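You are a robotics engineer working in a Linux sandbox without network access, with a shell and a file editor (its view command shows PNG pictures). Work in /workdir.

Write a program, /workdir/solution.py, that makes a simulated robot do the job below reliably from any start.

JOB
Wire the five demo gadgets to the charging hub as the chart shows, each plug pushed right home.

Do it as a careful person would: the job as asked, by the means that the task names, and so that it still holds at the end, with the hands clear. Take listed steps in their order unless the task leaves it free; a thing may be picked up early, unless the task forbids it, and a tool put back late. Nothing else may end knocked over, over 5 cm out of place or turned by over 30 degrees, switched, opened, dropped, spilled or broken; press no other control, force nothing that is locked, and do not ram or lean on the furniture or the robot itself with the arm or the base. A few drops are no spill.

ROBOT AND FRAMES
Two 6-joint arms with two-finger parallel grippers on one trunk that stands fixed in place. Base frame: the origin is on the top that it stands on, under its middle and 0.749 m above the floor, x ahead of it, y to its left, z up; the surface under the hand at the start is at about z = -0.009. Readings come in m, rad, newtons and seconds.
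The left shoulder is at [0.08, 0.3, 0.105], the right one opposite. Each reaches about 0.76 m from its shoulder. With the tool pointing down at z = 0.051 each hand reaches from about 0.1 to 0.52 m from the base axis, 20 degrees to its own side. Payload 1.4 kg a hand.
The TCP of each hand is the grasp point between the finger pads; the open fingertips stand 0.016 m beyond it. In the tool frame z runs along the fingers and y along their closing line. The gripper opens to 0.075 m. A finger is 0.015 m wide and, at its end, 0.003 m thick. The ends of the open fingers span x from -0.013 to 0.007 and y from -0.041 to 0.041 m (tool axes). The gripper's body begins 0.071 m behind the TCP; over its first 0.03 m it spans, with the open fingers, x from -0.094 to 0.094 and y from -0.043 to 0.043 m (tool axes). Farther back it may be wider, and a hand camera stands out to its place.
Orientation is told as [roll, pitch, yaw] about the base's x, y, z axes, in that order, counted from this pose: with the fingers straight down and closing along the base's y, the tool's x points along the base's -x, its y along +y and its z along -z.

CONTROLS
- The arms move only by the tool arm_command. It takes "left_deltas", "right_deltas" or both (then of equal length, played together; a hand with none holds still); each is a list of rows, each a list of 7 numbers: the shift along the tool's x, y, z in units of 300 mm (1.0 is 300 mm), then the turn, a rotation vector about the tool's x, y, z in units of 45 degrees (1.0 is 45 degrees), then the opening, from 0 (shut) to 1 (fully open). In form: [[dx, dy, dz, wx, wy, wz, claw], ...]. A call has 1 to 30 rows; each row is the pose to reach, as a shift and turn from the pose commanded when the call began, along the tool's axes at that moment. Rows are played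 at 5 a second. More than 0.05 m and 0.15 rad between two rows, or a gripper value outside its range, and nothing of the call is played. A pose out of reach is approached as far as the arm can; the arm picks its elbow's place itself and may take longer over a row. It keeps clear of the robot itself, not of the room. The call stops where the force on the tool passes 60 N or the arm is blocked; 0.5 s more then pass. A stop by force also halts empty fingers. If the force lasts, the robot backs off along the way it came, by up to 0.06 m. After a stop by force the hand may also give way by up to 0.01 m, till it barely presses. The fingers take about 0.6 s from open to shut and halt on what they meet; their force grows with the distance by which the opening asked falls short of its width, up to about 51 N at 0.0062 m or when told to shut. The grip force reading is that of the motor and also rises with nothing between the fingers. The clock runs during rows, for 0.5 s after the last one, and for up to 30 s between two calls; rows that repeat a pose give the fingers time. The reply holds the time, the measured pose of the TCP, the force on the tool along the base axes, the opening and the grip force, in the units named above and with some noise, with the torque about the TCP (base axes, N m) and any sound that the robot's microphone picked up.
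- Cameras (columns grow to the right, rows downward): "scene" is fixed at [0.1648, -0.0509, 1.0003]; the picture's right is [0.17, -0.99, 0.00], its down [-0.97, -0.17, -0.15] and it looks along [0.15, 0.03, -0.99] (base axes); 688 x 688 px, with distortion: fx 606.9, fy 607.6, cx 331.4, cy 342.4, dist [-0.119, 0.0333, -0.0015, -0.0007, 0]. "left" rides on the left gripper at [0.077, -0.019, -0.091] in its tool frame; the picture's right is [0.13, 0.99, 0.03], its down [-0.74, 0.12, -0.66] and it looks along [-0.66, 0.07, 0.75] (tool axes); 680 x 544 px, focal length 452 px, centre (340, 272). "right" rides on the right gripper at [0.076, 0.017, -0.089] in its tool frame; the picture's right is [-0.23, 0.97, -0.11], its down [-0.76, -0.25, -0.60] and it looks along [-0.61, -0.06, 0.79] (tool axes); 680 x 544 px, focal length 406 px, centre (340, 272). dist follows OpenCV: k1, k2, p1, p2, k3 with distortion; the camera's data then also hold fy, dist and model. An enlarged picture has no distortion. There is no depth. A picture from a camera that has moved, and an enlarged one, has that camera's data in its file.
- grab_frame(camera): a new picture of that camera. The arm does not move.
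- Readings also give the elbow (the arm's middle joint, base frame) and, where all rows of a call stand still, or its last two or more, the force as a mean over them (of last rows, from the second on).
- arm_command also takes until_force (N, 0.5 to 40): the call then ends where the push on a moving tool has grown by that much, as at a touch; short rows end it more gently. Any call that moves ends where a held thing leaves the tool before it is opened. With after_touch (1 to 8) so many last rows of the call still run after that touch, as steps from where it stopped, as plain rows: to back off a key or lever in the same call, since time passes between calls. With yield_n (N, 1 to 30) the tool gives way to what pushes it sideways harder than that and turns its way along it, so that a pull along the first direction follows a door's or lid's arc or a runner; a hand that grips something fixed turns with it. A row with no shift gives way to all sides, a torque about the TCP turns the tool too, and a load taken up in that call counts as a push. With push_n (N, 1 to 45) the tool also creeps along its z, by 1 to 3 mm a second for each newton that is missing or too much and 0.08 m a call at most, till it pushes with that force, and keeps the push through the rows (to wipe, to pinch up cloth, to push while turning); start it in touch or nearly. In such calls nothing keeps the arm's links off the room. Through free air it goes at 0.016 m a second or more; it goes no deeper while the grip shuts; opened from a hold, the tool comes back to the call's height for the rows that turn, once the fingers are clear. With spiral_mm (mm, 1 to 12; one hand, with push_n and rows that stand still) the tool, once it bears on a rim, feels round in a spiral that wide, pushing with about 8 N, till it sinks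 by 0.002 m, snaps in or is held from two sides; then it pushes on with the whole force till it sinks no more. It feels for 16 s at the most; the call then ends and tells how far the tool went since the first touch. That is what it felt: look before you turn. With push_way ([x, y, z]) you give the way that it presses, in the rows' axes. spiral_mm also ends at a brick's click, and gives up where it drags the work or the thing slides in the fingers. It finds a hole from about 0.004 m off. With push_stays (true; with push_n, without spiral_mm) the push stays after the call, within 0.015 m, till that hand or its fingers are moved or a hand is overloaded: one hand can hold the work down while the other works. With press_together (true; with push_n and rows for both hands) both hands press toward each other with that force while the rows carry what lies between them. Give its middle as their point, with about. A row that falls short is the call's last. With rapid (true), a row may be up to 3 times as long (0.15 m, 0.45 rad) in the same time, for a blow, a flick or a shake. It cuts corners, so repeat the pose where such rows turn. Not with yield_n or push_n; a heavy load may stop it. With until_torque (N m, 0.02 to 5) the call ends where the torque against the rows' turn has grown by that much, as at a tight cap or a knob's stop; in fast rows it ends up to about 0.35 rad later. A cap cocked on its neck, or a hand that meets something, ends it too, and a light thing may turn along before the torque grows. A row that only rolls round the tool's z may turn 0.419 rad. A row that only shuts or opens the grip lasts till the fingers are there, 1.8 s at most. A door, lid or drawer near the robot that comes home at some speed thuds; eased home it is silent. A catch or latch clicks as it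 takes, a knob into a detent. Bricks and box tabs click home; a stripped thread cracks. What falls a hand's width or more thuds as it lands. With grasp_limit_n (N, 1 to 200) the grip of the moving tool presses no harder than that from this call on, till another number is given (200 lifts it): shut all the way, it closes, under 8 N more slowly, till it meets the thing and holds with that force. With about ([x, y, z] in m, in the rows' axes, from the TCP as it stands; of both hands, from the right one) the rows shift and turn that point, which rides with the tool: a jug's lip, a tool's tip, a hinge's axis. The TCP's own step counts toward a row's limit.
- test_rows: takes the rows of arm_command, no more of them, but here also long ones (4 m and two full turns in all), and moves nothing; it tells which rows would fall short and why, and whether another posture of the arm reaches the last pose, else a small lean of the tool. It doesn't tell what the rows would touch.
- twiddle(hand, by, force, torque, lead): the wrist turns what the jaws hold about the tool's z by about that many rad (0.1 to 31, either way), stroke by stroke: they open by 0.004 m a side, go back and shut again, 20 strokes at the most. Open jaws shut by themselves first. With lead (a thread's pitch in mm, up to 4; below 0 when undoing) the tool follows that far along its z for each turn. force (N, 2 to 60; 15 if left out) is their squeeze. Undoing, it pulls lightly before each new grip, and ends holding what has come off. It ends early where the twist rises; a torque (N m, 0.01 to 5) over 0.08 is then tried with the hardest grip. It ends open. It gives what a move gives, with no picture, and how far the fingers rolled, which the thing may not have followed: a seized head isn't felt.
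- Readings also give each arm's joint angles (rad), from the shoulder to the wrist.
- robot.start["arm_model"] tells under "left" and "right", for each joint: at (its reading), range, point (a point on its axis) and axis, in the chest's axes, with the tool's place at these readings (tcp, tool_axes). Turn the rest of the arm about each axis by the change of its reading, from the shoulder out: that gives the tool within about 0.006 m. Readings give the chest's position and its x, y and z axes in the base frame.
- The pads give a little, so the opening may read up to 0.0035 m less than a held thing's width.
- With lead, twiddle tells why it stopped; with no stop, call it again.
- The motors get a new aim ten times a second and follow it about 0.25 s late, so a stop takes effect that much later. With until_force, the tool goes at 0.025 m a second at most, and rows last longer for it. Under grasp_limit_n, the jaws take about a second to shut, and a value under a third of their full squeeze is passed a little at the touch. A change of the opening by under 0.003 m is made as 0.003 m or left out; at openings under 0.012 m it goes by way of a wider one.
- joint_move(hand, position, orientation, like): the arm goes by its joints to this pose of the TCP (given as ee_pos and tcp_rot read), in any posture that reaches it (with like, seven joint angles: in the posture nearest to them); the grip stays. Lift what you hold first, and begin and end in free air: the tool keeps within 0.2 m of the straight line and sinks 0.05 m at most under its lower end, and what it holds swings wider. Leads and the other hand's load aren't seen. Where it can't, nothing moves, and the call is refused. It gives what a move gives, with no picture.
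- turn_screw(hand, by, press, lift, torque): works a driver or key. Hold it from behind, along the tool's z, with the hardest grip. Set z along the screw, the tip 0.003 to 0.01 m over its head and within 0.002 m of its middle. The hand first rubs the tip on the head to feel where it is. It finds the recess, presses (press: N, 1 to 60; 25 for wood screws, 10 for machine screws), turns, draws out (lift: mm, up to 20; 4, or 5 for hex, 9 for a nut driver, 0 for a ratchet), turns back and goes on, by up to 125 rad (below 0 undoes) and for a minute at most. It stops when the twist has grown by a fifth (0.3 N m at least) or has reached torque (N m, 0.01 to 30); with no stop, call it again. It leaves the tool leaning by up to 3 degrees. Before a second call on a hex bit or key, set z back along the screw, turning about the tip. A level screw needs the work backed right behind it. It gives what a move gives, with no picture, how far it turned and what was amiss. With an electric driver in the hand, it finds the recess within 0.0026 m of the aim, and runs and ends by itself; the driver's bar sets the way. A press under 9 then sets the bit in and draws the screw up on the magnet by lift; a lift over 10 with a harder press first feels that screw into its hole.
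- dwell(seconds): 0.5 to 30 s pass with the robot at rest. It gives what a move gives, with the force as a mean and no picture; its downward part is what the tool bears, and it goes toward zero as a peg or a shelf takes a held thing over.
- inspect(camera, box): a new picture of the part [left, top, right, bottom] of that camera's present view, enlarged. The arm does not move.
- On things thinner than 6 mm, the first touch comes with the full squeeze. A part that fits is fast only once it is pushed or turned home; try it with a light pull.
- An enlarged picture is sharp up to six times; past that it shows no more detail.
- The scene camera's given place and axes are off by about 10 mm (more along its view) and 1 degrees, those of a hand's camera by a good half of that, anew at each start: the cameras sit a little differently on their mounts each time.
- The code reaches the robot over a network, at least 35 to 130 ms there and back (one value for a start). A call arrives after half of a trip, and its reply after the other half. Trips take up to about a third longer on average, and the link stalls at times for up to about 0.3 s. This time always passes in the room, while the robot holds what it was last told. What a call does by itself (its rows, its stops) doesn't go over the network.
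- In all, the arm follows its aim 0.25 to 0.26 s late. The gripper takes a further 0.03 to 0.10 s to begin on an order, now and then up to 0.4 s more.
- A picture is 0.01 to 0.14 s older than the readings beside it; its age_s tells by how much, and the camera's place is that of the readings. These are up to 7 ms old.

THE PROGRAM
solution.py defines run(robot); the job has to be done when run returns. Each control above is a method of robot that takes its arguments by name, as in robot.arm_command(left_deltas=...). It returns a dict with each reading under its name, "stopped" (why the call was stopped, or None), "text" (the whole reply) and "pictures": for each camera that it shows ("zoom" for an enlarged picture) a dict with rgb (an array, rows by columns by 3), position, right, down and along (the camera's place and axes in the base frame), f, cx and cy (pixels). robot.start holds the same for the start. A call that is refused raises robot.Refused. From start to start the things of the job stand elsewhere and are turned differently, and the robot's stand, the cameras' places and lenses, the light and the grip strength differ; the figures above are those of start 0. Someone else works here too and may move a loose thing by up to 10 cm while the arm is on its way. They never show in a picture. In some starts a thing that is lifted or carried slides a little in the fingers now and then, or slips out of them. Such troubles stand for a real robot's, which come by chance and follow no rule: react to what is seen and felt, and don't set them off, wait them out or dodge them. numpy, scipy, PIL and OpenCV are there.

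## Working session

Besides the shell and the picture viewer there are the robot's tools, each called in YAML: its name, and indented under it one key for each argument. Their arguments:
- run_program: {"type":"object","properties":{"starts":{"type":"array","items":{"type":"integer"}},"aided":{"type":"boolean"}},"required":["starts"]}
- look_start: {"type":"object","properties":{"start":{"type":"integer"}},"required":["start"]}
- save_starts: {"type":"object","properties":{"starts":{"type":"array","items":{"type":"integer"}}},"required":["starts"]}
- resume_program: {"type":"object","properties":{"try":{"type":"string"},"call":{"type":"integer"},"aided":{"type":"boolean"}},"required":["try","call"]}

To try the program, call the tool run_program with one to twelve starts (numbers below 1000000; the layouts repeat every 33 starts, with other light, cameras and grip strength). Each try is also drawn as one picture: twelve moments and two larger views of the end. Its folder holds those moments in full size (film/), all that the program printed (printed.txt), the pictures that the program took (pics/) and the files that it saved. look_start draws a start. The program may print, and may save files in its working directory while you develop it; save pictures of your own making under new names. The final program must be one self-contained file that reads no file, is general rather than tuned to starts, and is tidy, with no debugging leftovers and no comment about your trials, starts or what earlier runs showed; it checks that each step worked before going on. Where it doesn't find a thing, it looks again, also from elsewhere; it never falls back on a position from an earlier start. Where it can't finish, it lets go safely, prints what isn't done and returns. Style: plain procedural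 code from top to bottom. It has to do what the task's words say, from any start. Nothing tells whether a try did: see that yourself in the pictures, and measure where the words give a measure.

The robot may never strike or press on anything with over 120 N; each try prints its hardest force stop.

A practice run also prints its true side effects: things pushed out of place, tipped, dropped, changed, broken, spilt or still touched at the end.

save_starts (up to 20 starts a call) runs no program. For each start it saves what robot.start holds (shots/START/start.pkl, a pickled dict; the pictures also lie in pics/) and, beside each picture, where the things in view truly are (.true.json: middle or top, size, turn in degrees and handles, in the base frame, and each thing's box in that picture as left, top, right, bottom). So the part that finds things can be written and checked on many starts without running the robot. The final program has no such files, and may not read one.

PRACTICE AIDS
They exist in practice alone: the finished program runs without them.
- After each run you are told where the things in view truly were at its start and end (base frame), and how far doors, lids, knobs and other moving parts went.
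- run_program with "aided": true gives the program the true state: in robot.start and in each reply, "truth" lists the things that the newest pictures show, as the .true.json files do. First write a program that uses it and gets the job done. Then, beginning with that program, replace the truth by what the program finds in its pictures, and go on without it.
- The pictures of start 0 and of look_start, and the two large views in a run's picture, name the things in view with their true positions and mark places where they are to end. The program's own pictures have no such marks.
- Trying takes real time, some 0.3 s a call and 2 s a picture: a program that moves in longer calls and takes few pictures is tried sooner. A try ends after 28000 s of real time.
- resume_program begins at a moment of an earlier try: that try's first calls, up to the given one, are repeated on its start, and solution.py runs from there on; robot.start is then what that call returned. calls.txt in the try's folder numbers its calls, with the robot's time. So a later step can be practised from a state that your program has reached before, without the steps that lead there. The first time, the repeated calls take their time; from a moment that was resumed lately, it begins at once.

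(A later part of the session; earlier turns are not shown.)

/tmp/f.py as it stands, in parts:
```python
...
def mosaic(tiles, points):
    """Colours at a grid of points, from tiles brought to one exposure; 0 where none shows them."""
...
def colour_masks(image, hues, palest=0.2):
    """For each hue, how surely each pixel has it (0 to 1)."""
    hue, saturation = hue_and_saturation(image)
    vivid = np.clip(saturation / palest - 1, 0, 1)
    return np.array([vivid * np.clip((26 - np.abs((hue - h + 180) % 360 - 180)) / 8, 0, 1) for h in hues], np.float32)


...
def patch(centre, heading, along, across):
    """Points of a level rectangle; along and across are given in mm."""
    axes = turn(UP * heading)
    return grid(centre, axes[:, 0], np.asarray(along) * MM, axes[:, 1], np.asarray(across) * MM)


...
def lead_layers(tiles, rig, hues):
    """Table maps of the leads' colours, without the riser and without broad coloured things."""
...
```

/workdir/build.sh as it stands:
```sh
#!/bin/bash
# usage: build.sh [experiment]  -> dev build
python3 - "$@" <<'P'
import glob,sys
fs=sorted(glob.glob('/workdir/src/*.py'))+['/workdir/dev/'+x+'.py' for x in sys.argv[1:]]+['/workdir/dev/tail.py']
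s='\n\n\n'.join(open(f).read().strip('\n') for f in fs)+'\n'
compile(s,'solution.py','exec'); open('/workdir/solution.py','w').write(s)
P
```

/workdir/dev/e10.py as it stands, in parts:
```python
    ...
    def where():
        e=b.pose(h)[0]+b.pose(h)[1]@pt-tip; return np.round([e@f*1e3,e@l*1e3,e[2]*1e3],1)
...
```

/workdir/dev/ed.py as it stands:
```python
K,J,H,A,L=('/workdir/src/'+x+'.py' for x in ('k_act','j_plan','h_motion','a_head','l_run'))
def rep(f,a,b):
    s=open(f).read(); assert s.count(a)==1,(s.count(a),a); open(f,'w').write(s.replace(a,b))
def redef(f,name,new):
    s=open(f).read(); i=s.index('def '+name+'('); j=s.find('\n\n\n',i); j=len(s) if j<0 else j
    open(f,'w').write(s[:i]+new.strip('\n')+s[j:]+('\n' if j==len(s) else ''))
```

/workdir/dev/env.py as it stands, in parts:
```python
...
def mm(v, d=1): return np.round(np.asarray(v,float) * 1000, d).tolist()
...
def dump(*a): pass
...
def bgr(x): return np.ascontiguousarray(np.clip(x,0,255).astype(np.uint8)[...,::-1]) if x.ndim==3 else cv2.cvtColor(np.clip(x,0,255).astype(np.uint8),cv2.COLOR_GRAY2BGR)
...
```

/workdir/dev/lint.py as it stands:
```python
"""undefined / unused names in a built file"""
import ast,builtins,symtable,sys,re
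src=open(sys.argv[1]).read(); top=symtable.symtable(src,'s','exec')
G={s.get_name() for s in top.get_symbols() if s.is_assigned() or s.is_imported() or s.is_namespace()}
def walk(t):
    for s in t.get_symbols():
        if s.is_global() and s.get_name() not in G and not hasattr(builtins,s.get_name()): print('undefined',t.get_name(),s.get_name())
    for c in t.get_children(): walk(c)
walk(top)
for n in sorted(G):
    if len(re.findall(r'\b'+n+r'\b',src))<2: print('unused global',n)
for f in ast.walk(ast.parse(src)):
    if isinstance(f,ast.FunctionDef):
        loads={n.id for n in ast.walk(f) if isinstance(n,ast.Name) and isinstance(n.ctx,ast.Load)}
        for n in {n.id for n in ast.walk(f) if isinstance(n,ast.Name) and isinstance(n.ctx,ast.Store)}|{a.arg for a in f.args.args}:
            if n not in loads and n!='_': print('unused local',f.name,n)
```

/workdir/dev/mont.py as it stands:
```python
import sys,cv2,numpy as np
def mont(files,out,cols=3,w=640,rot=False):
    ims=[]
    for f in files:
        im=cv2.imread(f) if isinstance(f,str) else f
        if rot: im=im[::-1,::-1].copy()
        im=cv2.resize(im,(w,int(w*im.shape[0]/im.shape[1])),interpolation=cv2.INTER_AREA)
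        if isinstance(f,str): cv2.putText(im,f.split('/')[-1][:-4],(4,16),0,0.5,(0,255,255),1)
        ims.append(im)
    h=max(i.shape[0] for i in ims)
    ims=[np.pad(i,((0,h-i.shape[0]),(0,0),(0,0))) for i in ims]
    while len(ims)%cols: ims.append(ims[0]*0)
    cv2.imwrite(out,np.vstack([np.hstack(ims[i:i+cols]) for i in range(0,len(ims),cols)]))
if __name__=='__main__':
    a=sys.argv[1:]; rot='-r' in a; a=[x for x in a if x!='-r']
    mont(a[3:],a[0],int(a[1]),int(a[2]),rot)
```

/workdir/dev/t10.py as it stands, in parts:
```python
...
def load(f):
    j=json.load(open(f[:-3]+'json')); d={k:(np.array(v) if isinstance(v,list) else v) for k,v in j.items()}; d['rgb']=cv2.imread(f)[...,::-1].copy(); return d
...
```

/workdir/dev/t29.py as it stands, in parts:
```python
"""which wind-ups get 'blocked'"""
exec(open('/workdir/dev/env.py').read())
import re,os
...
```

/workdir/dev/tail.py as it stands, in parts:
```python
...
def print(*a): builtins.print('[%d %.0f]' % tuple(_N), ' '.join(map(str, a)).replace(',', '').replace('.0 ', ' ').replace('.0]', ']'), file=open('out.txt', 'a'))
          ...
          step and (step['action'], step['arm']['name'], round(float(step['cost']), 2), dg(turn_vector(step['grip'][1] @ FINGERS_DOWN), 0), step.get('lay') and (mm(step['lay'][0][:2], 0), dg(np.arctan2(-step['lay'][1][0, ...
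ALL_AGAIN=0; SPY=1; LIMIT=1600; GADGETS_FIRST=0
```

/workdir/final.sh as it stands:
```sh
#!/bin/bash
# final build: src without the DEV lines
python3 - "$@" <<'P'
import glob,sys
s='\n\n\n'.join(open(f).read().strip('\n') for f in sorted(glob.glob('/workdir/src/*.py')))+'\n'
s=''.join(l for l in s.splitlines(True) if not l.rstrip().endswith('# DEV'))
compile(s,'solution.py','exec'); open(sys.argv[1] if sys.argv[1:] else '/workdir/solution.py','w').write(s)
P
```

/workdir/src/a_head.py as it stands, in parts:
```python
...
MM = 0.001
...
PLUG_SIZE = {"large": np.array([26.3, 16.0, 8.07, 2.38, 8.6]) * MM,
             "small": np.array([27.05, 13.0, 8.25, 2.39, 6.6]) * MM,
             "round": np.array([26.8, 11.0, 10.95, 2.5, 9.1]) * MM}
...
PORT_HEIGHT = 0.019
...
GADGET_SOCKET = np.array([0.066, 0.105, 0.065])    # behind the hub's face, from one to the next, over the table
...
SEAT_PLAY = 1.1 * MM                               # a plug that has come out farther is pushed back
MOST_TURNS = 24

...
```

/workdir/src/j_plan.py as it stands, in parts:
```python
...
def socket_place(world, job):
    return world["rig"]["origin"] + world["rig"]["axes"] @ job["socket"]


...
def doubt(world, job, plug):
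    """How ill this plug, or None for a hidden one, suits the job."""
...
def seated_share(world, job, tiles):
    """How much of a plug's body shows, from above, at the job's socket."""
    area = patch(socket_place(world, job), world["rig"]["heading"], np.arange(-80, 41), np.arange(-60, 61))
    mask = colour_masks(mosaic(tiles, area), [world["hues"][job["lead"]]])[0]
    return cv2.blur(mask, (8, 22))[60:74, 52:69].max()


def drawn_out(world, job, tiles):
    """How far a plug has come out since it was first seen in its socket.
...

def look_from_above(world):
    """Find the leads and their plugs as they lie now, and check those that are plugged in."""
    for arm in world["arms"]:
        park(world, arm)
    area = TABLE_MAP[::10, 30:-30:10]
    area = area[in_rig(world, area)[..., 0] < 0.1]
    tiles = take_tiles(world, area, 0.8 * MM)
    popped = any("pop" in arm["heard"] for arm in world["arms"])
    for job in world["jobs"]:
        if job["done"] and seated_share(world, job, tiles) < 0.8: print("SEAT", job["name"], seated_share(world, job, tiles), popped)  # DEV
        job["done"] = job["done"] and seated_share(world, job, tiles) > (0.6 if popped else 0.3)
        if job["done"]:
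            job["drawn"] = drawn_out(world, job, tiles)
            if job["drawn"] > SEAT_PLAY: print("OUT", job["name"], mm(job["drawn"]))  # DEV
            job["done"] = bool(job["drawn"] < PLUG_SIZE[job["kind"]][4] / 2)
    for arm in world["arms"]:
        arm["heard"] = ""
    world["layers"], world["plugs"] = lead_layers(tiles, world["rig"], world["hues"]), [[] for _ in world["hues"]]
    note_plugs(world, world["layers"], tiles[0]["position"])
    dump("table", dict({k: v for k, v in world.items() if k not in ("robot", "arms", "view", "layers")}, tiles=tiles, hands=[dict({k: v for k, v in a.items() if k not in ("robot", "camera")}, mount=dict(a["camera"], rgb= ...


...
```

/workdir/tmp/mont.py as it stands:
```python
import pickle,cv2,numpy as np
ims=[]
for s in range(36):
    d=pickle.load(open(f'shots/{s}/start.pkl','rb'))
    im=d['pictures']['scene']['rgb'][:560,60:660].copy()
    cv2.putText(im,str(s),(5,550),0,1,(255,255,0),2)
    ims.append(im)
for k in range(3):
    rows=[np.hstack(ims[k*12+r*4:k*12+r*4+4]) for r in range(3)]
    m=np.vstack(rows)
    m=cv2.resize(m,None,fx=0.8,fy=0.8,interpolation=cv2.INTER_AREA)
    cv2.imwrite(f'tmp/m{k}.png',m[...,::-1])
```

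View /tmp/v.png

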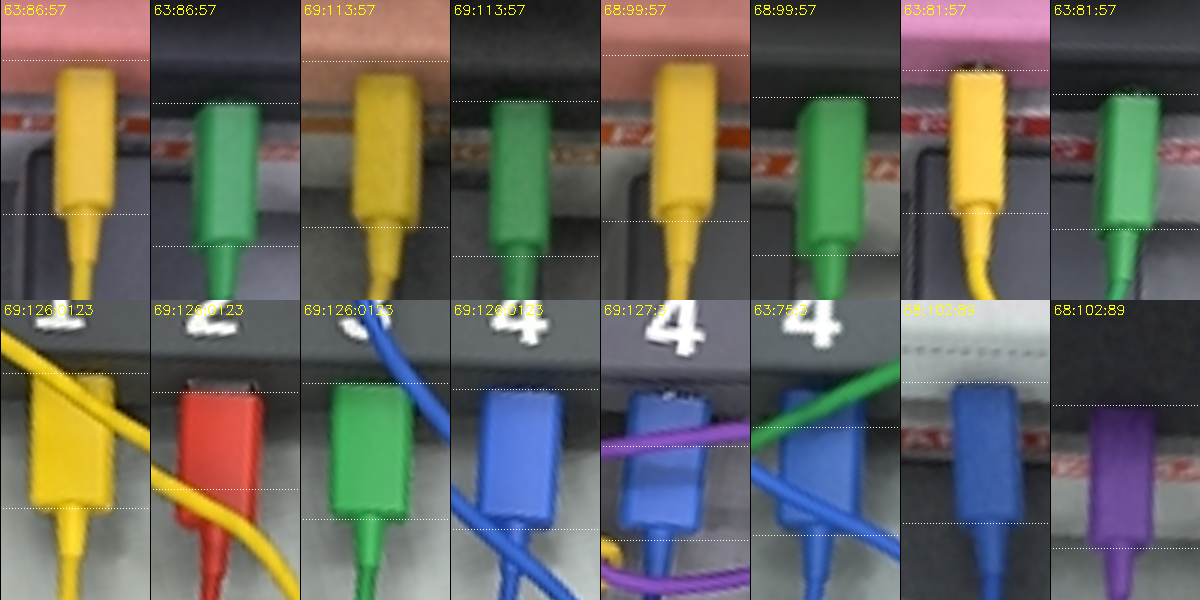

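```bash
cd /workdir && cat > dev/t31.py <<'P'
"""absolute seat measure on the last looks"""
import sys,os; __name__='x'
exec(open('/workdir/dev/env.py').read())
def front_edge(world, job, tiles):
    along = np.arange(-80, 40, 0.2)
    image = mosaic(tiles, patch(socket_place(world, job), world["rig"]["heading"], along, np.arange(-60, 61)))
    masks = colour_masks(image, world["hues"])
    own = masks[job["lead"]]
    beyond = masks.max(0) if job["kind"] == "large" else 0.7 * own
    contrast = np.linalg.norm(ndimage.gaussian_filter1d(image, 3, 0, order=1), axis=2)
    edge = (contrast * np.roll(own, 7, 0) * (1 - np.roll(beyond, -7, 0)))[:, 52:69].sum(1) * (np.abs(along) < 14)
    return along[edge.argmax()], along[edge.argmax()], edge.max()
E={}
for f in sorted(glob.glob('/workdir/tmp/last_*')):
    rig,hues,g=pickle.load(open(f,'rb')); w={'rig':rig,'hues':hues}; e=[]
    for k,socket in [(k,[0,(2-k)*rig['pitch'],0.019]) for k in range(5)]+[(k,[0.061,v*0.104,0.066]) for k,v in enumerate((1,2,-1,0,-2))]:
        e.append(np.r_[socket[1]*1000,front_edge(w,{'lead':k,'socket':np.array(socket),'kind':'large' if not socket[0] else 'round' if k in(0,2) else 'small'},g)])
    E[f.split('last_')[1][:-4]]=np.array(e)
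pickle.dump(E,open('/workdir/tmp/ends.pkl','wb'))
P
python3 dev/t31.py; cat > dev/t32.py <<'P'
import pickle,numpy as np,itertools,sys
E=pickle.load(open('/workdir/tmp/ends.pkl','rb')); K=np.array([0]*5+[1]*5); T=float(sys.argv[1])
f=lambda o:' '.join('%4.1f'%x if not abs(x)<0.7 else '   .' for x in o); O=[]
for run,e in E.items():
    v=e[:,0]; u=e[:,2]
    def short(s):
        r=u-s*v; out=np.zeros(10)
        for k in range(2): out[K==k]=np.sort(r[K==k])[-2]-r[K==k]
        return out
    S=np.arange(-0.06,0.06,0.0005); s=S[np.argmin([np.minimum(np.abs(short(s)),1.5).sum() for s in S])]; o=short(s); O.append(o)
    if o.max()>T: print(run[:4]+run[9:].ljust(4),f(o),' | %.0f'%e[o.argmax(),3])
print(np.median(O,0).round(2),np.percentile(O,[10,90],axis=0).round(1),np.percentile([e[:,3] for e in E.values()],[1,5,50]))
P
python3 dev/t32.py 1.0
```

```text
050_67      .  0.9    .    .    .  1.2    .    .    .    .  | 81
050_68   -5.9  4.5  0.8    .    .    .    .    .    .  1.9  | 9
050_80   -1.8    .    .    .    .  1.1    .    .    .    .  | 80
050_83      .    .    .    .    .    .  1.0    .  1.4  1.6  | 34
050_84      .    .    .    .  0.8    .    .    .  0.9  2.3  | 84
050_90      .    .    .    .  1.0    .  2.1 -1.1    .    .  | 52
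050_91      .    .  2.1    .    .  0.7    .  1.2    .    .  | 74
050_93      .    .    .    .  1.0    .  1.1 -1.0    .    .  | 78
063_74   -7.8    .    .    .    .    .  1.4    .  0.8  1.2  | 69
063_75   -5.2  5.1  3.3    .  3.5 -0.7    .    .    .  1.8  | 1
063_76      .    .    . -6.6    .    .  1.4    .  1.6  2.2  | 28
063_78      .    .    .    .    .    .  1.4 -0.7    .    .  | 82
063_81      .    .    .  0.9    .  1.2    .    .    .    .  | 252
063_82   -3.4    .    .    .  1.2    .    .    .    .    .  | 35
063_85   -4.2    .    .    .    .    .    .    .    .  1.6  | 49
063_86      .    .    .    .    .    .    .  1.3    .    .  | 122
068_100  -2.0    .    .    .    .  0.9  3.5    .    .    .  | 118
068_101     .    .    .    .    .    .  1.1    .  1.3  1.0  | 123
068_105     .    .    .    .    .    .  1.2    .  0.8  0.8  | 42
068_106     .    .    .    .    .  1.4    .  0.8    .    .  | 81
068_107     .    .    .    .    .    .  1.2    .  1.0  1.0  | 83
068_108  -2.3    .    .    .    .    .  1.2    .    .    .  | 49
068_95   -5.5    .    .    .  1.3    .    .    .    .    .  | 26
068_96      .    .    .    .  6.9  1.0    .    .    .    .  | 11
068_97      .    .    .    .  0.8  1.1    .    .    .    .  | 83
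069_109     .    .    . -2.9    .    .  1.6 -0.8  2.8  1.2  | 77
069_114     .    .    .    .    .    .  1.8 -0.8  1.0    .  | 83
069_123     .    .    .    .    .    .  1.7 -1.0  0.9    .  | 55
069_124   4.0    .    .    .  2.0    .  4.8    .    .    .  | 103
069_126  -4.6  2.6    .    .    .    .    .    .  0.8  2.0  | 152
069_131     .    .    .    .    .  1.2    .    .    .    .  | 81
069_137     .    . -2.4    .    .    .    .  7.3    .  3.6  | 53
070_124     .    .    .    .    .  1.1  2.4    .    .    .  | 56
070_126  -3.9    .    .    .    .    .  1.1 -0.7  0.7  0.8  | 79
[-0.03  0.04  0.4   0.    0.15  0.    0.09  0.    0.26  0.11] [[-4.8  0.   0.1 -0.2 -0.  -0.2  0.  -0.8 -0.3  0. ]
 [ 0.3  0.4  0.7  0.3  1.   1.1  1.7  0.6  1.   1.8]] [27.92493408 39.93196373 86.56965256]
```

```bash
cd /workdir && cat > dev/t32.py <<'P'
import pickle,numpy as np,itertools,sys
E=pickle.load(open('/workdir/tmp/ends.pkl','rb')); K=np.array([0]*5+[1,2,1,2,2]); T=float(sys.argv[1])
f=lambda o:' '.join('%4.1f'%x if not abs(x)<0.7 else '   .' for x in o); O=[]
for run,e in E.items():
    v=e[:,0]; u=np.where(e[:,3]>20,e[:,2],np.nan)
    def short(s):
        r=u-s*v; out=np.zeros(10)
        for k in range(3): out[K==k]=(np.nanmax if k else np.nanmedian)(r[K==k])-r[K==k]
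        return out
    S=np.arange(-0.06,0.06,0.0005); s=S[np.argmin([np.nansum(np.minimum(np.abs(short(s)),1.5)) for s in S])]; o=short(s); O.append(o)
    if np.nanmax(o)>T: print(run[:4]+run[9:].ljust(4),f(o),' | %.0f'%e[np.nanargmax(o),3])
print(np.nanpercentile(O,[10,50,90],axis=0).round(1))
P
python3 dev/t32.py 1.0
```

```text
050_90      .    .    .    .  1.5    .    .    .    .  0.7  | 58
050_91      .    .  1.9    .    .    .    .    .    .    .  | 74
063_75   -6.5  nan  1.7 -1.7  1.7    .    .    .    .    .  | 52
063_81      .    .    .    .    .    .    .    .    .  1.1  | 74
063_82   -3.5    .    .    .  1.2    .    .    .    .    .  | 35
063_86      .    .    .    .    .    .    .  1.1    .    .  | 122
068_100  -2.3    .    .    .    .    .  3.0    .    .    .  | 118
068_95   -5.7    .    .    .  1.1  0.8    .    .    .    .  | 26
068_97      .    .    .    .  1.0    .    .    .    .    .  | 34
069_109     .    .    . -2.9    .    .    .    .  1.4    .  | 77
069_124   3.9    .    .    .  1.8    .  5.8    .    .    .  | 103
069_126  -4.3  2.8    .    .    .    .    .    .    .    .  | 152
069_137     .    . -2.4    .    .    .    .  7.2    .  4.2  | 53
070_124     .    .    .    .    .  1.6  2.4    .    .    .  | 56
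[[-5.  -0.2  0.1 -0.4 -0.1  0.   0.   0.   0.   0. ]
 [-0.3  0.   0.3  0.   0.   0.3  0.   0.   0.   0.2]
 [ 0.1  0.1  0.6  0.   1.   0.6  0.4  0.1  0.2  0.6]]
```

```bash
cd /workdir && python3 - <<'P'
exec(open('dev/ed.py').read())
rep(J,'''def look_from_above(world):
''','''def front_edge(world, job, tiles):
    """How far ahead the body of a plugged-in plug ends; NaN where a cord hides that end."""
    rig, at_hub, along = world["rig"], job["kind"] == "large", np.arange(-80, 40, 0.2)
    u, _, w = (0, 0, PORT_HEIGHT) if at_hub else GADGET_SOCKET
    centre = rig["origin"] + rig["axes"] @ [u, job["socket"][1], w]
    image = mosaic(tiles, patch(centre, rig["heading"], along, np.arange(-60, 61)))
    masks = colour_masks(image, world["hues"])
    beyond = masks.max(0) if at_hub else 0.7 * masks[job["lead"]]
    contrast = np.linalg.norm(ndimage.gaussian_filter1d(image, 3, 0, order=1), axis=2)
    edges = contrast * np.roll(masks[job["lead"]], 7, 0) * (1 - np.roll(beyond, -7, 0))
    strength = edges[:, 52:69].sum(1) * (np.abs(along) < 14)
    return along[strength.argmax()] * MM if strength.max() > 20 else np.nan


def out_of_line(world, tiles):
    """How far each plug stands out from the row of its kind, where that is more than the picture leaves in doubt."""
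    jobs, slants = world["jobs"], np.arange(-0.05, 0.05, 0.0005)
    fronts = [front_edge(world, job, tiles) for job in jobs] - np.outer(slants, [job["socket"][1] for job in jobs])
    lacks = np.zeros_like(fronts)
    for kind in PLUG_SIZE:
        row = [job["kind"] == kind for job in jobs] & np.isfinite(fronts[0])
        if row.any():
            lacks[:, row] = (np.median if kind == "large" else np.max)(fronts[:, row], 1)[:, None] - fronts[:, row]
    lack = lacks[np.minimum(np.abs(lacks), 1.5 * MM).sum(1).argmin()]
    print("LINE", mm(lack))  # DEV
    return lack * (lack > ROW_PLAY)


def check_seats(world, tiles):
    """Note how far each plugged-in plug has come out; one that is half out has to be plugged in anew."""
    jobs, popped = world["jobs"], any("pop" in arm["heard"] for arm in world["arms"])
    for job in jobs:
        if job["done"] and seated_share(world, job, tiles) < 0.8: print("SEAT", job["name"], seated_share(world, job, tiles), popped)  # DEV
        job["done"] = job["done"] and seated_share(world, job, tiles) > (0.6 if popped else 0.3)
    lacks = out_of_line(world, tiles) if all(job["done"] for job in jobs) else np.zeros(len(jobs))
    for job, lack in zip(jobs, lacks):
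        if job["done"]:
            half = PLUG_SIZE[job["kind"]][4] / 2
            job["drawn"] = max(drawn_out(world, job, tiles), min(lack, half) if job["kind"] == "large" else lack)
            if job["drawn"] > SEAT_PLAY: print("OUT", job["name"], mm(job["drawn"]))  # DEV
            job["done"] = bool(job["drawn"] <= half)
    for arm in world["arms"]:
        arm["heard"] = ""


def look_from_above(world):
''')
s=open(J).read(); a=s.index('    popped = any("pop" in arm["heard"] for arm in world["arms"])\n    for job in world["jobs"]'); b=s.index('    world["layers"], world["plugs"] = lead_layers(tiles')
open(J,'w').write(s[:a]+'    check_seats(world, tiles)\n'+s[b:])
rep(A,'''MOST_TURNS =''','''ROW_PLAY = 2 * MM                                  # likewise one that stands out farther from the row of its kind
MOST_TURNS =''')
P
./build.sh; grep -n "look_from_above" src/*.py; cat > /tmp/t34.py <<'P'
import sys,os,builtins; __name__='x'
exec(open('/workdir/dev/env.py').read())
def print(*a): builtins.print(*a,end=' ')
for d in sorted(glob.glob('/workdir/runs/06[5-7]_*')+glob.glob('/workdir/runs/070_*')+glob.glob('/workdir/runs/04[69]_*')):
    fs=sorted(glob.glob(d+'/*_table.pkl'))
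    if not fs: continue
    W=pickle.load(open(fs[-1],'rb'))
    if all(j['done'] for j in W['jobs']) and 'tiles' in W:
        L=[]
        def print(*a): L.extend(a[1:])
        out_of_line(W,W['tiles'])
        builtins.print(d.split('/')[-1], L[0] if max(L[0])>1.2 else max(L[0]),end='; ')
P
python3 /tmp/t34.py
```

```text
src/j_plan.py:147:def look_from_above(world):
src/l_run.py:34:        look_from_above(world)
046_start34 0.6; 046_start36 0.6; 046_start37 0.7; 046_start39 0.3; 046_start41 0.3; 046_start42 0.5; 046_start43 0.5; 046_start45 [0.1, 0.2, 1.3, 0.0, 0.0, 0.0, -0.3, 0.0, -0.3, 0.6]; 046_start46 0.3; 046_start48 [-0.2, 0.0, 0.0, 1.3, 0.2, 0.4, 0.1, 0.0, -0.1, 0.0]; 046_start49 0.4; 049_start52 0.9; 049_start53 0.4; 049_start54 0.5; 049_start55 0.8; 049_start56 0.8; 049_start59 [0.5, 0.0, -0.4, 0.2, 0.3, 0.0, -0.1, 0.0, 0.0, 1.4]; 049_start62 [-8.5, 0.0, -0.2, 0.1, 0.5, 0.0, 0.0, 0.0, 1.9, 0.6]; 049_start63 0.8; 049_start64 1.2; 049_start73 [-0.3, 0.0, 0.0, 0.0, 0.5, 0.0, -0.0, 0.0, 8.1, 0.5]; 049_start98 0.6; 065_start104 0.4; 065_start81 [-0.1, 0.5, -0.1, 0.1, 0.4, 0.0, 0.3, 1.7, 0.0, 0.0]; 065_start86 1.0; 065_start87 0.6; 065_start88 [-0.4, 0.8, -0.2, 0.0, 0.4, 0.0, 0.2, 6.3, 0.0, 0.1]; 065_start89 [-0.2, 0.7, -0.0, 0.0, 0.4, 0.0, 0.0, 5.8, 0.0, 0.2]; 065_start91 [1.4, 0.8, -0.2, 0.0, 0.0, 0.0, -4.4, 0.5, 0.4, 0.0]; 065_start92 [-0.3, 0.7, 0.0, 0.1, 0.7, 0.0, -0.0, 6.3, 0.9, 0.0]; 066_start92 0.6; 067_start88 0.5; 070_start124 0.8; 070_start126 0.7; 070_start137 0.7; 
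```

```bash
cd /workdir && cat > /tmp/t35.py <<'P'
import sys,os,builtins; __name__='x'
exec(open('/workdir/dev/env.py').read())
ims=[]
for r,k in (('049_start73',8),('049_start62',8),('049_start62',0),('065_start91',0)):
    W=pickle.load(open(sorted(glob.glob(f'/workdir/runs/{r}/*_table.pkl'))[-1],'rb')); job=W['jobs'][k]; rig=W['rig']
    c=rig['origin']+rig['axes']@[0,job['socket'][1],PORT_HEIGHT]
    big=mosaic(W['tiles'],patch(c,rig['heading'],np.arange(40,-80,-0.2),np.arange(60,-60,-0.2))); M=colour_masks(big,W['hues'])
    im=bgr(big)[100:400,200:400].copy(); im[int((20-1000*front_edge(W,job,W['tiles']))*5),::3]=255
    ims+=[im,(np.dstack([M[job['lead']],M.max(0),M.max(0)])[100:400,200:400]*255).astype(np.uint8)]
mont(ims,'/tmp/v.png',8,170)
P
python3 /tmp/t35.py
```

```text
(no output)
```

View /tmp/v.png

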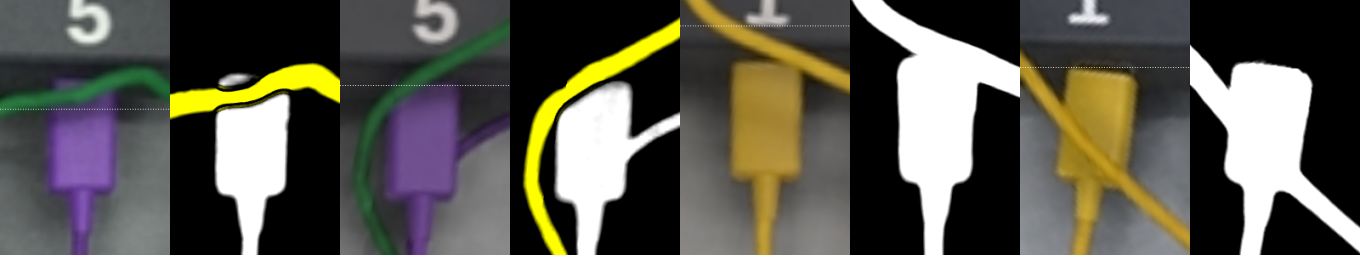

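```bash
cd /workdir && python3 - <<'P'
exec(open('dev/ed.py').read())
rep(J,'''    beyond = masks.max(0) if at_hub else 0.7 * masks[job["lead"]]
''','''    beyond = cv2.dilate(masks.max(0) if at_hub else 0.7 * masks[job["lead"]], np.ones((9, 1)))
''')
rep(J,'np.roll(beyond, -7, 0)','np.roll(beyond, -11, 0)')
P
./build.sh; python3 /tmp/t34.py | tr ';' '\n' | grep '\[' ; cat > /tmp/t36.py <<'P'
import sys,os,builtins; __name__='x'
exec(open('/workdir/dev/env.py').read())
for f in sorted(glob.glob('/workdir/tmp/last_*')):
    rig,hues,g=pickle.load(open(f,'rb')); jobs=[]
    for k,socket in [(k,[0,(2-k)*rig['pitch'],0.019]) for k in range(5)]+[(k,[0.061,v*0.104,0.066]) for k,v in enumerate((1,2,-1,0,-2))]:
        jobs.append({'lead':k,'socket':np.array(socket),'kind':'large' if not socket[0] else 'round' if k in(0,2) else 'small'})
    L=[]
    def print(*a): L.extend(a[1:])
    out_of_line({'rig':rig,'hues':hues,'jobs':jobs},g)
    if max(L[0])>1.3 and (not sys.argv[1:] or sys.argv[1] in f): builtins.print(f[18:-4],L[0])
P
cp /tmp/t36.py dev/t36.py; python3 /tmp/t36.py; ./final.sh; python3 dev/lint.py solution.py; mkdir -p dev/snap/071 && cp src/*.py dev/snap/071/ && cp solution.py dev/snap/071/solution_final.txt
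```

```text
 046_start45 [0.3, 0.2, 1.3, 0.0, 0.0, 0.0, -0.3, 0.0, -0.3, 0.6]
 046_start48 [-0.2, 0.0, 0.0, 1.3, 0.2, 0.4, 0.1, 0.0, -0.1, 0.0]
 049_start59 [0.5, 0.0, -0.4, 0.2, 0.1, 0.0, -0.1, 0.0, 0.0, 1.4]
 065_start81 [-0.1, 0.5, -0.1, 0.1, 0.4, 0.0, 0.3, 1.7, 0.0, 0.0]
 065_start88 [-0.4, 0.8, -0.2, 0.0, 0.4, 0.0, 0.2, 6.3, 0.0, 0.1]
 065_start89 [-0.2, 0.7, -0.0, 0.0, 0.4, 0.0, 0.0, 5.8, 0.0, 0.2]
 065_start91 [1.4, 0.8, -0.2, 0.0, 0.0, 0.0, -4.4, 0.5, 0.4, 0.0]
 065_start92 [-0.3, 0.7, 0.0, 0.1, 0.7, 0.0, -0.0, 6.3, 0.9, 0.0]
050_start90 [-0.2, -0.2, 0.3, 0.0, 1.5, 0.1, 0.7, 0.0, 0.0, 0.5]
050_start91 [-0.3, -0.2, 1.7, 0.0, 0.1, 0.0, 0.2, 0.2, 0.0, 0.0]
063_start75 [-6.4, 0.0, 1.6, -1.6, 1.8, 0.0, 0.2, 0.0, 0.0, 0.6]
068_start100 [-2.3, -0.2, 0.1, 0.0, 0.1, 0.4, 3.0, 0.0, 0.0, 0.0]
069_start124 [4.0, 0.0, -0.2, -0.4, 1.7, 0.0, 6.0, 0.0, 0.0, 0.2]
069_start126 [-4.1, 2.9, 0.0, 0.1, -0.3, 0.6, 0.0, 0.0, 0.0, 0.0]
069_start137 [-0.0, 0.0, -8.8, 0.0, 0.0, 0.0, 0.4, 7.2, 0.0, 4.2]
070_start124 [0.0, -0.1, 0.1, -0.2, 0.2, 1.3, 1.9, 0.0, 0.0, 0.1]
```

```bash
cd /workdir && sed -i 's/LIMIT=1600/LIMIT=3500/' dev/tail.py && ./build.sh
```

```text
(no output)
```

run_program:
  starts: [157,159,170,133,130,160,121,120]

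```text
start 157: the program ran to its end; ended at 966 s after 763 calls; force stops 0; side effects: none; picture: runs/071_start157/film.png
truly, at the start (base frame, m): yellow lead middle [0.335, 0.101, -0.004]; yellow large plug middle [0.385, 0.264, -0.003], turned -17.0 degrees; yellow round plug middle [0.285, -0.065, -0.001], turned 163.0 degrees; red lead middle [0.179, 0.085, -0.005]; red large plug middle [0.119, 0.242, -0.003], turned 18.0 degrees; red small plug middle [0.187, -0.08, -0.003], turned 163.0 degrees; green lead middle [0.354, 0.035, -0.002]; green large plug middle [0.34, 0.202, -0.002], turned 12.0 degrees; green round plug middle [0.358, -0.121, 0.0], turned -132.0 degrees; blue lead middle [0.241, 0.05, -0.005]; blue large plug middle [0.247, 0.219, -0.003], turned -3.0 degrees; blue small plug middle [0.237, -0.119, -0.003], turned 166.0 degrees; purple lead middle [0.362, 0.138, 0.003]; purple large plug middle [0.353, 0.307, -0.003], turned -2.0 degrees; purple small plug middle [0.39, -0.026, 0.032], turned -168.0 degrees; front cover middle [0.164, -0.387, 0.003], turned -106.0 degrees
truly, at the end (base frame, m): yellow lead middle [0.355, 0.097, 0.014]; yellow large plug middle [0.401, 0.109, 0.011], turned -104.0 degrees; yellow round plug middle [0.461, 0.116, 0.06], turned -104.0 degrees; red lead middle [0.366, 0.175, 0.034]; red large plug middle [0.39, 0.069, 0.012], turned -104.0 degrees; red small plug middle [0.488, 0.216, 0.06], turned -103.0 degrees; green lead middle [0.331, -0.01, 0.015]; green large plug middle [0.38, 0.03, 0.012], turned -105.0 degrees; green round plug middle [0.41, -0.086, 0.06], turned -102.0 degrees; blue lead middle [0.326, -0.006, 0.018]; blue large plug middle [0.37, -0.01, 0.012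], turned -105.0 degrees; blue small plug middle [0.437, 0.015, 0.059], turned -104.0 degrees; purple lead middle [0.29, -0.111, 0.02]; purple large plug middle [0.36, -0.049, 0.012], turned -104.0 degrees; purple small plug middle [0.385, -0.187, 0.059], turned -104.0 degrees; chassis middle [0.157, -0.496, 0.004], turned -88.0 degrees

start 159: the program ran to its end; ended at 1214 s after 954 calls; force stops 0; side effects: none; picture: runs/071_start159/film.png
truly, at the start (base frame, m): yellow lead middle [0.292, -0.039, -0.003]; yellow large plug middle [0.288, 0.132, -0.003], turned -2.0 degrees; yellow round plug middle [0.298, -0.21, -0.001], turned 177.0 degrees; red lead middle [0.101, -0.016, -0.004]; red large plug middle [0.076, 0.152, -0.003], turned -1.0 degrees; red small plug middle [0.147, -0.176, -0.002], turned 179.0 degrees; green lead middle [0.186, 0.013, -0.004]; green large plug middle [0.147, 0.177, -0.003], turned 15.0 degrees; green round plug middle [0.182, -0.155, -0.001], turned 171.0 degrees; blue lead middle [0.282, -0.12, -0.004]; blue large plug middle [0.301, 0.049, -0.003], turned -4.0 degrees; blue small plug middle [0.268, -0.29, -0.002], turned 178.0 degrees; purple lead middle [0.251, 0.148, -0.004]; purple large plug middle [0.278, 0.313, -0.003], turned -19.0 degrees; purple small plug middle [0.256, -0.015, -0.002], turned 166.0 degrees; wiring chart middle [0.549, 0.078, 0.207], turned -92.0 degrees
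truly, at the end (base frame, m): yellow lead middle [0.262, 0.072, 0.02]; yellow large plug middle [0.298, 0.098, 0.012], turned -91.0 degrees; yellow round plug middle [0.361, 0.119, 0.059], turned -91.0 degrees; red lead middle [0.255, 0.134, 0.05]; red large plug middle [0.298, 0.057, 0.012], turned -92.0 degrees; red small plug middle [0.359, 0.223, 0.059], turned -91.0 degrees; green lead middle [0.246, -0.057, 0.018]; green large plug middle [0.297, 0.016, 0.012], turned -91.0 degrees; green round plug middle [0.357, -0.089, 0.059], turned -91.0 degrees; blue lead middle [0.249, -0.032, 0.027]; blue large plug middle [0.296, -0.025, 0.012], turned 89.0 degrees; blue small plug middle [0.356, 0.015, 0.059], turned 89.0 degrees; purple lead middle [0.247, -0.144, 0.016]; purple large plug middle [0.296, -0.067, 0.012], turned -91.0 degrees; purple small plug middle [0.353, -0.193, 0.059], turned -91.0 degrees; chassis middle [0.195, -0.551, 0.004], turned -86.0 degrees

start 170: the program ran to its end; ended at 1130 s after 1002 calls; force stops 0; side effects: none; picture: runs/071_start170/film.png
truly, at the start (base frame, m): yellow lead middle [0.27, -0.057, 0.004]; yellow large plug middle [0.218, 0.08, 0.004], turned 27.0 degrees; yellow round plug middle [0.309, -0.219, 0.003], turned -171.0 degrees; red lead middle [0.161, -0.192, 0.001]; red large plug middle [0.141, -0.041, 0.002], turned -18.0 degrees; red small plug middle [0.255, -0.309, 0.004], turned -126.0 degrees; green lead middle [0.272, -0.146, 0.002]; green large plug middle [0.171, -0.021, 0.002], turned 60.0 degrees; green round plug middle [0.32, -0.309, 0.003], turned -169.0 degrees; blue lead middle [0.247, -0.131, 0.002]; blue large plug middle [0.211, 0.017, 0.002], turned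 31.0 degrees; blue small plug middle [0.165, -0.249, 0.002], turned 112.0 degrees; purple lead middle [0.25, -0.084, 0.002]; purple large plug middle [0.304, 0.056, 0.004], turned -59.0 degrees; purple small plug middle [0.226, -0.251, 0.003], turned 173.0 degrees; camera module middle [0.329, -0.499, 0.012], turned -92.0 degrees
truly, at the end (base frame, m): yellow lead middle [0.273, -0.004, 0.032]; yellow large plug middle [0.313, 0.009, 0.017], turned -91.0 degrees; yellow round plug middle [0.373, 0.029, 0.065], turned -29.0 degrees; red lead middle [0.292, 0.045, 0.035]; red large plug middle [0.312, -0.032, 0.016], turned -92.0 degrees; red small plug middle [0.376, 0.133, 0.063], turned -90.0 degrees; green lead middle [0.257, -0.117, 0.034]; green large plug middle [0.311, -0.072, 0.016], turned -93.0 degrees; green round plug middle [0.367, -0.179, 0.065], turned -91.0 degrees; blue lead middle [0.276, -0.075, 0.03]; blue large plug middle [0.31, -0.114, 0.017], turned -92.0 degrees; blue small plug middle [0.37, -0.075, 0.063], turned 89.0 degrees; purple lead middle [0.257, -0.229, 0.021]; purple large plug middle [0.309, -0.155, 0.017], turned -91.0 degrees; purple small plug middle [0.364, -0.284, 0.063], turned -87.0 degrees; front cover middle [0.205, -0.51, 0.007], turned -114.0 degrees

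start 133: the program ran to its end; ended at 1026 s after 775 calls; force stops 0; side effects: none; picture: runs/071_start133/film.png
truly, at the start (base frame, m): yellow lead middle [0.32, 0.073, -0.006]; yellow large plug middle [0.384, 0.231, -0.004], turned -22.0 degrees; yellow round plug middle [0.254, -0.088, -0.002], turned 158.0 degrees; red lead middle [0.193, -0.075, -0.005]; red large plug middle [0.18, 0.087, -0.004], turned 20.0 degrees; red small plug middle [0.247, -0.211, -0.004], turned -123.0 degrees; green lead middle [0.345, -0.044, -0.006]; green large plug middle [0.362, 0.12, -0.004], turned 3.0 degrees; green round plug middle [0.35, -0.212, -0.002], turned 167.0 degrees; blue lead middle [0.227, -0.002, -0.006]; blue large plug middle [0.199, 0.166, -0.004], turned 9.0 degrees; blue small plug middle [0.254, -0.171, -0.004], turned -171.0 degrees; purple lead middle [0.203, -0.002, -0.004]; purple large plug middle [0.274, 0.149, -0.004], turned -43.0 degrees; purple small plug middle [0.137, -0.154, -0.003], turned 135.0 degrees; camera module middle [0.32, -0.395, 0.006], turned -100.0 degrees
truly, at the end (base frame, m): yellow lead middle [0.321, 0.107, 0.029]; yellow large plug middle [0.378, 0.11, 0.01], turned -100.0 degrees; yellow round plug middle [0.438, 0.122, 0.059], turned -99.0 degrees; red lead middle [0.341, 0.176, 0.025]; red large plug middle [0.371, 0.069, 0.01], turned -101.0 degrees; red small plug middle [0.457, 0.224, 0.059], turned -99.0 degrees; green lead middle [0.305, -0.036, 0.01]; green large plug middle [0.364, 0.029, 0.01], turned -99.0 degrees; green round plug middle [0.403, -0.083, 0.059], turned -99.0 degrees; blue lead middle [0.331, -0.036, 0.024]; blue large plug middle [0.357, -0.011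, 0.01], turned -99.0 degrees; blue small plug middle [0.422, 0.019, 0.058], turned -98.0 degrees; purple lead middle [0.33, -0.1, 0.024]; purple large plug middle [0.35, -0.051, 0.011], turned -100.0 degrees; purple small plug middle [0.386, -0.186, 0.058], turned -99.0 degrees; chassis middle [0.166, -0.496, 0.003], turned -96.0 degrees

start 130: the program ran to its end; ended at 825 s after 683 calls; force stops 0; side effects: none; picture: runs/071_start130/film.png
truly, at the start (base frame, m): yellow lead middle [0.315, 0.214, -0.006]; yellow large plug middle [0.273, 0.377, -0.004], turned 5.0 degrees; yellow round plug middle [0.318, 0.043, -0.002], turned 168.0 degrees; red lead middle [0.171, 0.045, -0.006]; red large plug middle [0.194, 0.208, -0.004], turned -15.0 degrees; red small plug middle [0.233, -0.092, -0.004], turned -127.0 degrees; green lead middle [0.355, 0.09, -0.005]; green large plug middle [0.381, 0.252, -0.004], turned -1.0 degrees; green round plug middle [0.321, -0.077, -0.002], turned 167.0 degrees; blue lead middle [0.281, -0.069, -0.006]; blue large plug middle [0.301, 0.087, -0.004], turned -30.0 degrees; blue small plug middle [0.357, -0.21, -0.004], turned -143.0 degrees; purple lead middle [0.203, 0.158, -0.006]; purple large plug middle [0.205, 0.327, -0.004], turned 2.0 degrees; purple small plug middle [0.215, -0.006, -0.004], turned -156.0 degrees; camera module middle [0.388, -0.364, 0.007], turned -92.0 degrees
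truly, at the end (base frame, m): yellow lead middle [0.35, 0.126, 0.018]; yellow large plug middle [0.379, 0.147, 0.011], turned -92.0 degrees; yellow round plug middle [0.439, 0.163, 0.059], turned 25.0 degrees; red lead middle [0.334, 0.207, 0.026]; red large plug middle [0.377, 0.105, 0.011], turned -94.0 degrees; red small plug middle [0.445, 0.267, 0.057], turned -92.0 degrees; green lead middle [0.338, 0.022, 0.017]; green large plug middle [0.376, 0.063, 0.011], turned -95.0 degrees; green round plug middle [0.43, -0.045, 0.059], turned 90.0 degrees; blue lead middle [0.324, 0.017, 0.03]; blue large plug middle [0.374, 0.02, 0.011], turned -93.0 degrees; blue small plug middle [0.436, 0.06, 0.058], turned -92.0 degrees; purple lead middle [0.317, -0.099, 0.022]; purple large plug middle [0.372, -0.022, 0.012], turned -92.0 degrees; purple small plug middle [0.427, -0.148, 0.058], turned -92.0 degrees; chassis middle [0.251, -0.483, 0.003], turned -80.0 degrees

start 160: the program ran to its end; ended at 947 s after 805 calls; force stops 0; side effects: none; picture: runs/071_start160/film.png
truly, at the start (base frame, m): yellow lead middle [0.395, 0.17, -0.002]; yellow large plug middle [0.393, 0.321, -0.003], turned 49.0 degrees; yellow round plug middle [0.38, 0.002, -0.002], turned 179.0 degrees; red lead middle [0.12, 0.048, -0.005]; red large plug middle [0.203, 0.189, -0.004], turned -49.0 degrees; red small plug middle [0.127, -0.109, -0.004], turned -153.0 degrees; green lead middle [0.368, -0.07, -0.005]; green large plug middle [0.368, 0.102, -0.003], turned -1.0 degrees; green round plug middle [0.359, -0.242, -0.002], turned 175.0 degrees; blue lead middle [0.347, 0.084, -0.005]; blue large plug middle [0.409, 0.243, -0.004], turned -17.0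 degrees; blue small plug middle [0.322, -0.078, -0.004], turned -172.0 degrees; purple lead middle [0.377, 0.014, -0.002]; purple large plug middle [0.423, 0.172, -0.004], turned -12.0 degrees; purple small plug middle [0.394, -0.13, -0.003], turned -142.0 degrees; camera module middle [0.35, -0.369, 0.007], turned -101.0 degrees
truly, at the end (base frame, m): yellow lead middle [0.364, 0.144, 0.016]; yellow large plug middle [0.415, 0.139, 0.012], turned -101.0 degrees; yellow round plug middle [0.479, 0.145, 0.058], turned -100.0 degrees; red lead middle [0.379, 0.204, 0.032]; red large plug middle [0.407, 0.097, 0.012], turned -101.0 degrees; red small plug middle [0.498, 0.247, 0.059], turned -100.0 degrees; green lead middle [0.336, -0.003, 0.015]; green large plug middle [0.399, 0.055, 0.011], turned -102.0 degrees; green round plug middle [0.44, -0.06, 0.058], turned -100.0 degrees; blue lead middle [0.349, 0.014, 0.019]; blue large plug middle [0.391, 0.013, 0.012], turned -102.0 degrees; blue small plug middle [0.459, 0.043, 0.058], turned -100.0 degrees; purple lead middle [0.322, -0.087, 0.016]; purple large plug middle [0.383, -0.03, 0.012], turned -101.0 degrees; purple small plug middle [0.42, -0.162, 0.058], turned -100.0 degrees; chassis middle [0.197, -0.479, 0.003], turned -72.0 degrees

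start 121: the program ran to its end; ended at 791 s after 659 calls; force stops 0; side effects: none; picture: runs/071_start121/film.png
truly, at the start (base frame, m): yellow lead middle [0.303, 0.138, -0.006]; yellow large plug middle [0.355, 0.301, -0.004], turned -18.0 degrees; yellow round plug middle [0.25, -0.027, -0.002], turned 162.0 degrees; red lead middle [0.111, 0.038, -0.006]; red large plug middle [0.164, 0.188, -0.004], turned -31.0 degrees; red small plug middle [0.119, -0.12, -0.004], turned 173.0 degrees; green lead middle [0.304, 0.083, -0.005]; green large plug middle [0.285, 0.251, -0.004], turned 5.0 degrees; green round plug middle [0.328, -0.083, -0.002], turned 176.0 degrees; blue lead middle [0.211, -0.09, -0.006]; blue large plug middle [0.24, 0.079, -0.004], turned -10.0 degrees; blue small plug middle [0.182, -0.258, -0.004], turned 170.0 degrees; purple lead middle [0.189, 0.027, -0.006]; purple large plug middle [0.236, 0.189, -0.004], turned -22.0 degrees; purple small plug middle [0.186, -0.139, -0.004], turned -172.0 degrees; camera module middle [0.31, -0.428, 0.006], turned -98.0 degrees
truly, at the end (base frame, m): yellow lead middle [0.307, 0.057, 0.018]; yellow large plug middle [0.349, 0.081, 0.011], turned -97.0 degrees; yellow round plug middle [0.41, 0.092, 0.059], turned -98.0 degrees; red lead middle [0.307, 0.129, 0.043]; red large plug middle [0.343, 0.039, 0.011], turned -98.0 degrees; red small plug middle [0.425, 0.195, 0.058], turned -98.0 degrees; green lead middle [0.278, -0.073, 0.016]; green large plug middle [0.338, -0.003, 0.011], turned -98.0 degrees; green round plug middle [0.382, -0.114, 0.059], turned -97.0 degrees; blue lead middle [0.285, -0.045, 0.023]; blue large plug middle [0.332, -0.045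, 0.011], turned -98.0 degrees; blue small plug middle [0.397, -0.011, 0.058], turned -97.0 degrees; purple lead middle [0.263, -0.158, 0.021]; purple large plug middle [0.326, -0.087, 0.011], turned -97.0 degrees; purple small plug middle [0.369, -0.217, 0.057], turned -97.0 degrees; chassis middle [0.178, -0.536, 0.002], turned -98.0 degrees

start 120: the program ran to its end; ended at 1001 s after 840 calls; force stops 0; side effects: none; picture: runs/071_start120/film.png
truly, at the start (base frame, m): yellow lead middle [0.342, 0.121, 0.001]; yellow large plug middle [0.335, 0.292, 0.002], turned 2.0 degrees; yellow round plug middle [0.349, -0.053, 0.004], turned -177.0 degrees; red lead middle [0.335, -0.104, 0.002]; red large plug middle [0.361, 0.062, 0.003], turned -12.0 degrees; red small plug middle [0.385, -0.243, 0.003], turned -125.0 degrees; green lead middle [0.329, 0.03, 0.002]; green large plug middle [0.326, 0.202, 0.002], turned 0.0 degrees; green round plug middle [0.328, -0.144, 0.005], turned 176.0 degrees; blue lead middle [0.266, -0.188, 0.001]; blue large plug middle [0.284, -0.021, 0.002], turned -9.0 degrees; blue small plug middle [0.308, -0.342, 0.003], turned -148.0 degrees; purple lead middle [0.22, -0.107, 0.001]; purple large plug middle [0.178, 0.034, 0.002], turned 49.0 degrees; purple small plug middle [0.155, -0.256, 0.003], turned 148.0 degrees; camera module middle [0.414, -0.446, 0.013], turned -88.0 degrees
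truly, at the end (base frame, m): yellow lead middle [0.346, 0.04, 0.037]; yellow large plug middle [0.364, 0.064, 0.018], turned -88.0 degrees; yellow round plug middle [0.423, 0.083, 0.065], turned -87.0 degrees; red lead middle [0.319, 0.121, 0.033]; red large plug middle [0.366, 0.021, 0.018], turned -88.0 degrees; red small plug middle [0.421, 0.187, 0.065], turned -88.0 degrees; green lead middle [0.328, -0.096, 0.016]; green large plug middle [0.367, -0.023, 0.018], turned -86.0 degrees; green round plug middle [0.431, -0.125, 0.066], turned -86.0 degrees; blue lead middle [0.321, -0.074, 0.034]; blue large plug middle [0.369, -0.066, 0.018], turned -89.0 degrees; blue small plug middle [0.428, -0.021, 0.064], turned -87.0 degrees; purple lead middle [0.322, -0.187, 0.024]; purple large plug middle [0.37, -0.109, 0.017], turned -88.0 degrees; purple small plug middle [0.436, -0.229, 0.064], turned -88.0 degrees; front cover middle [0.282, -0.49, 0.008], turned -84.0 degrees
```

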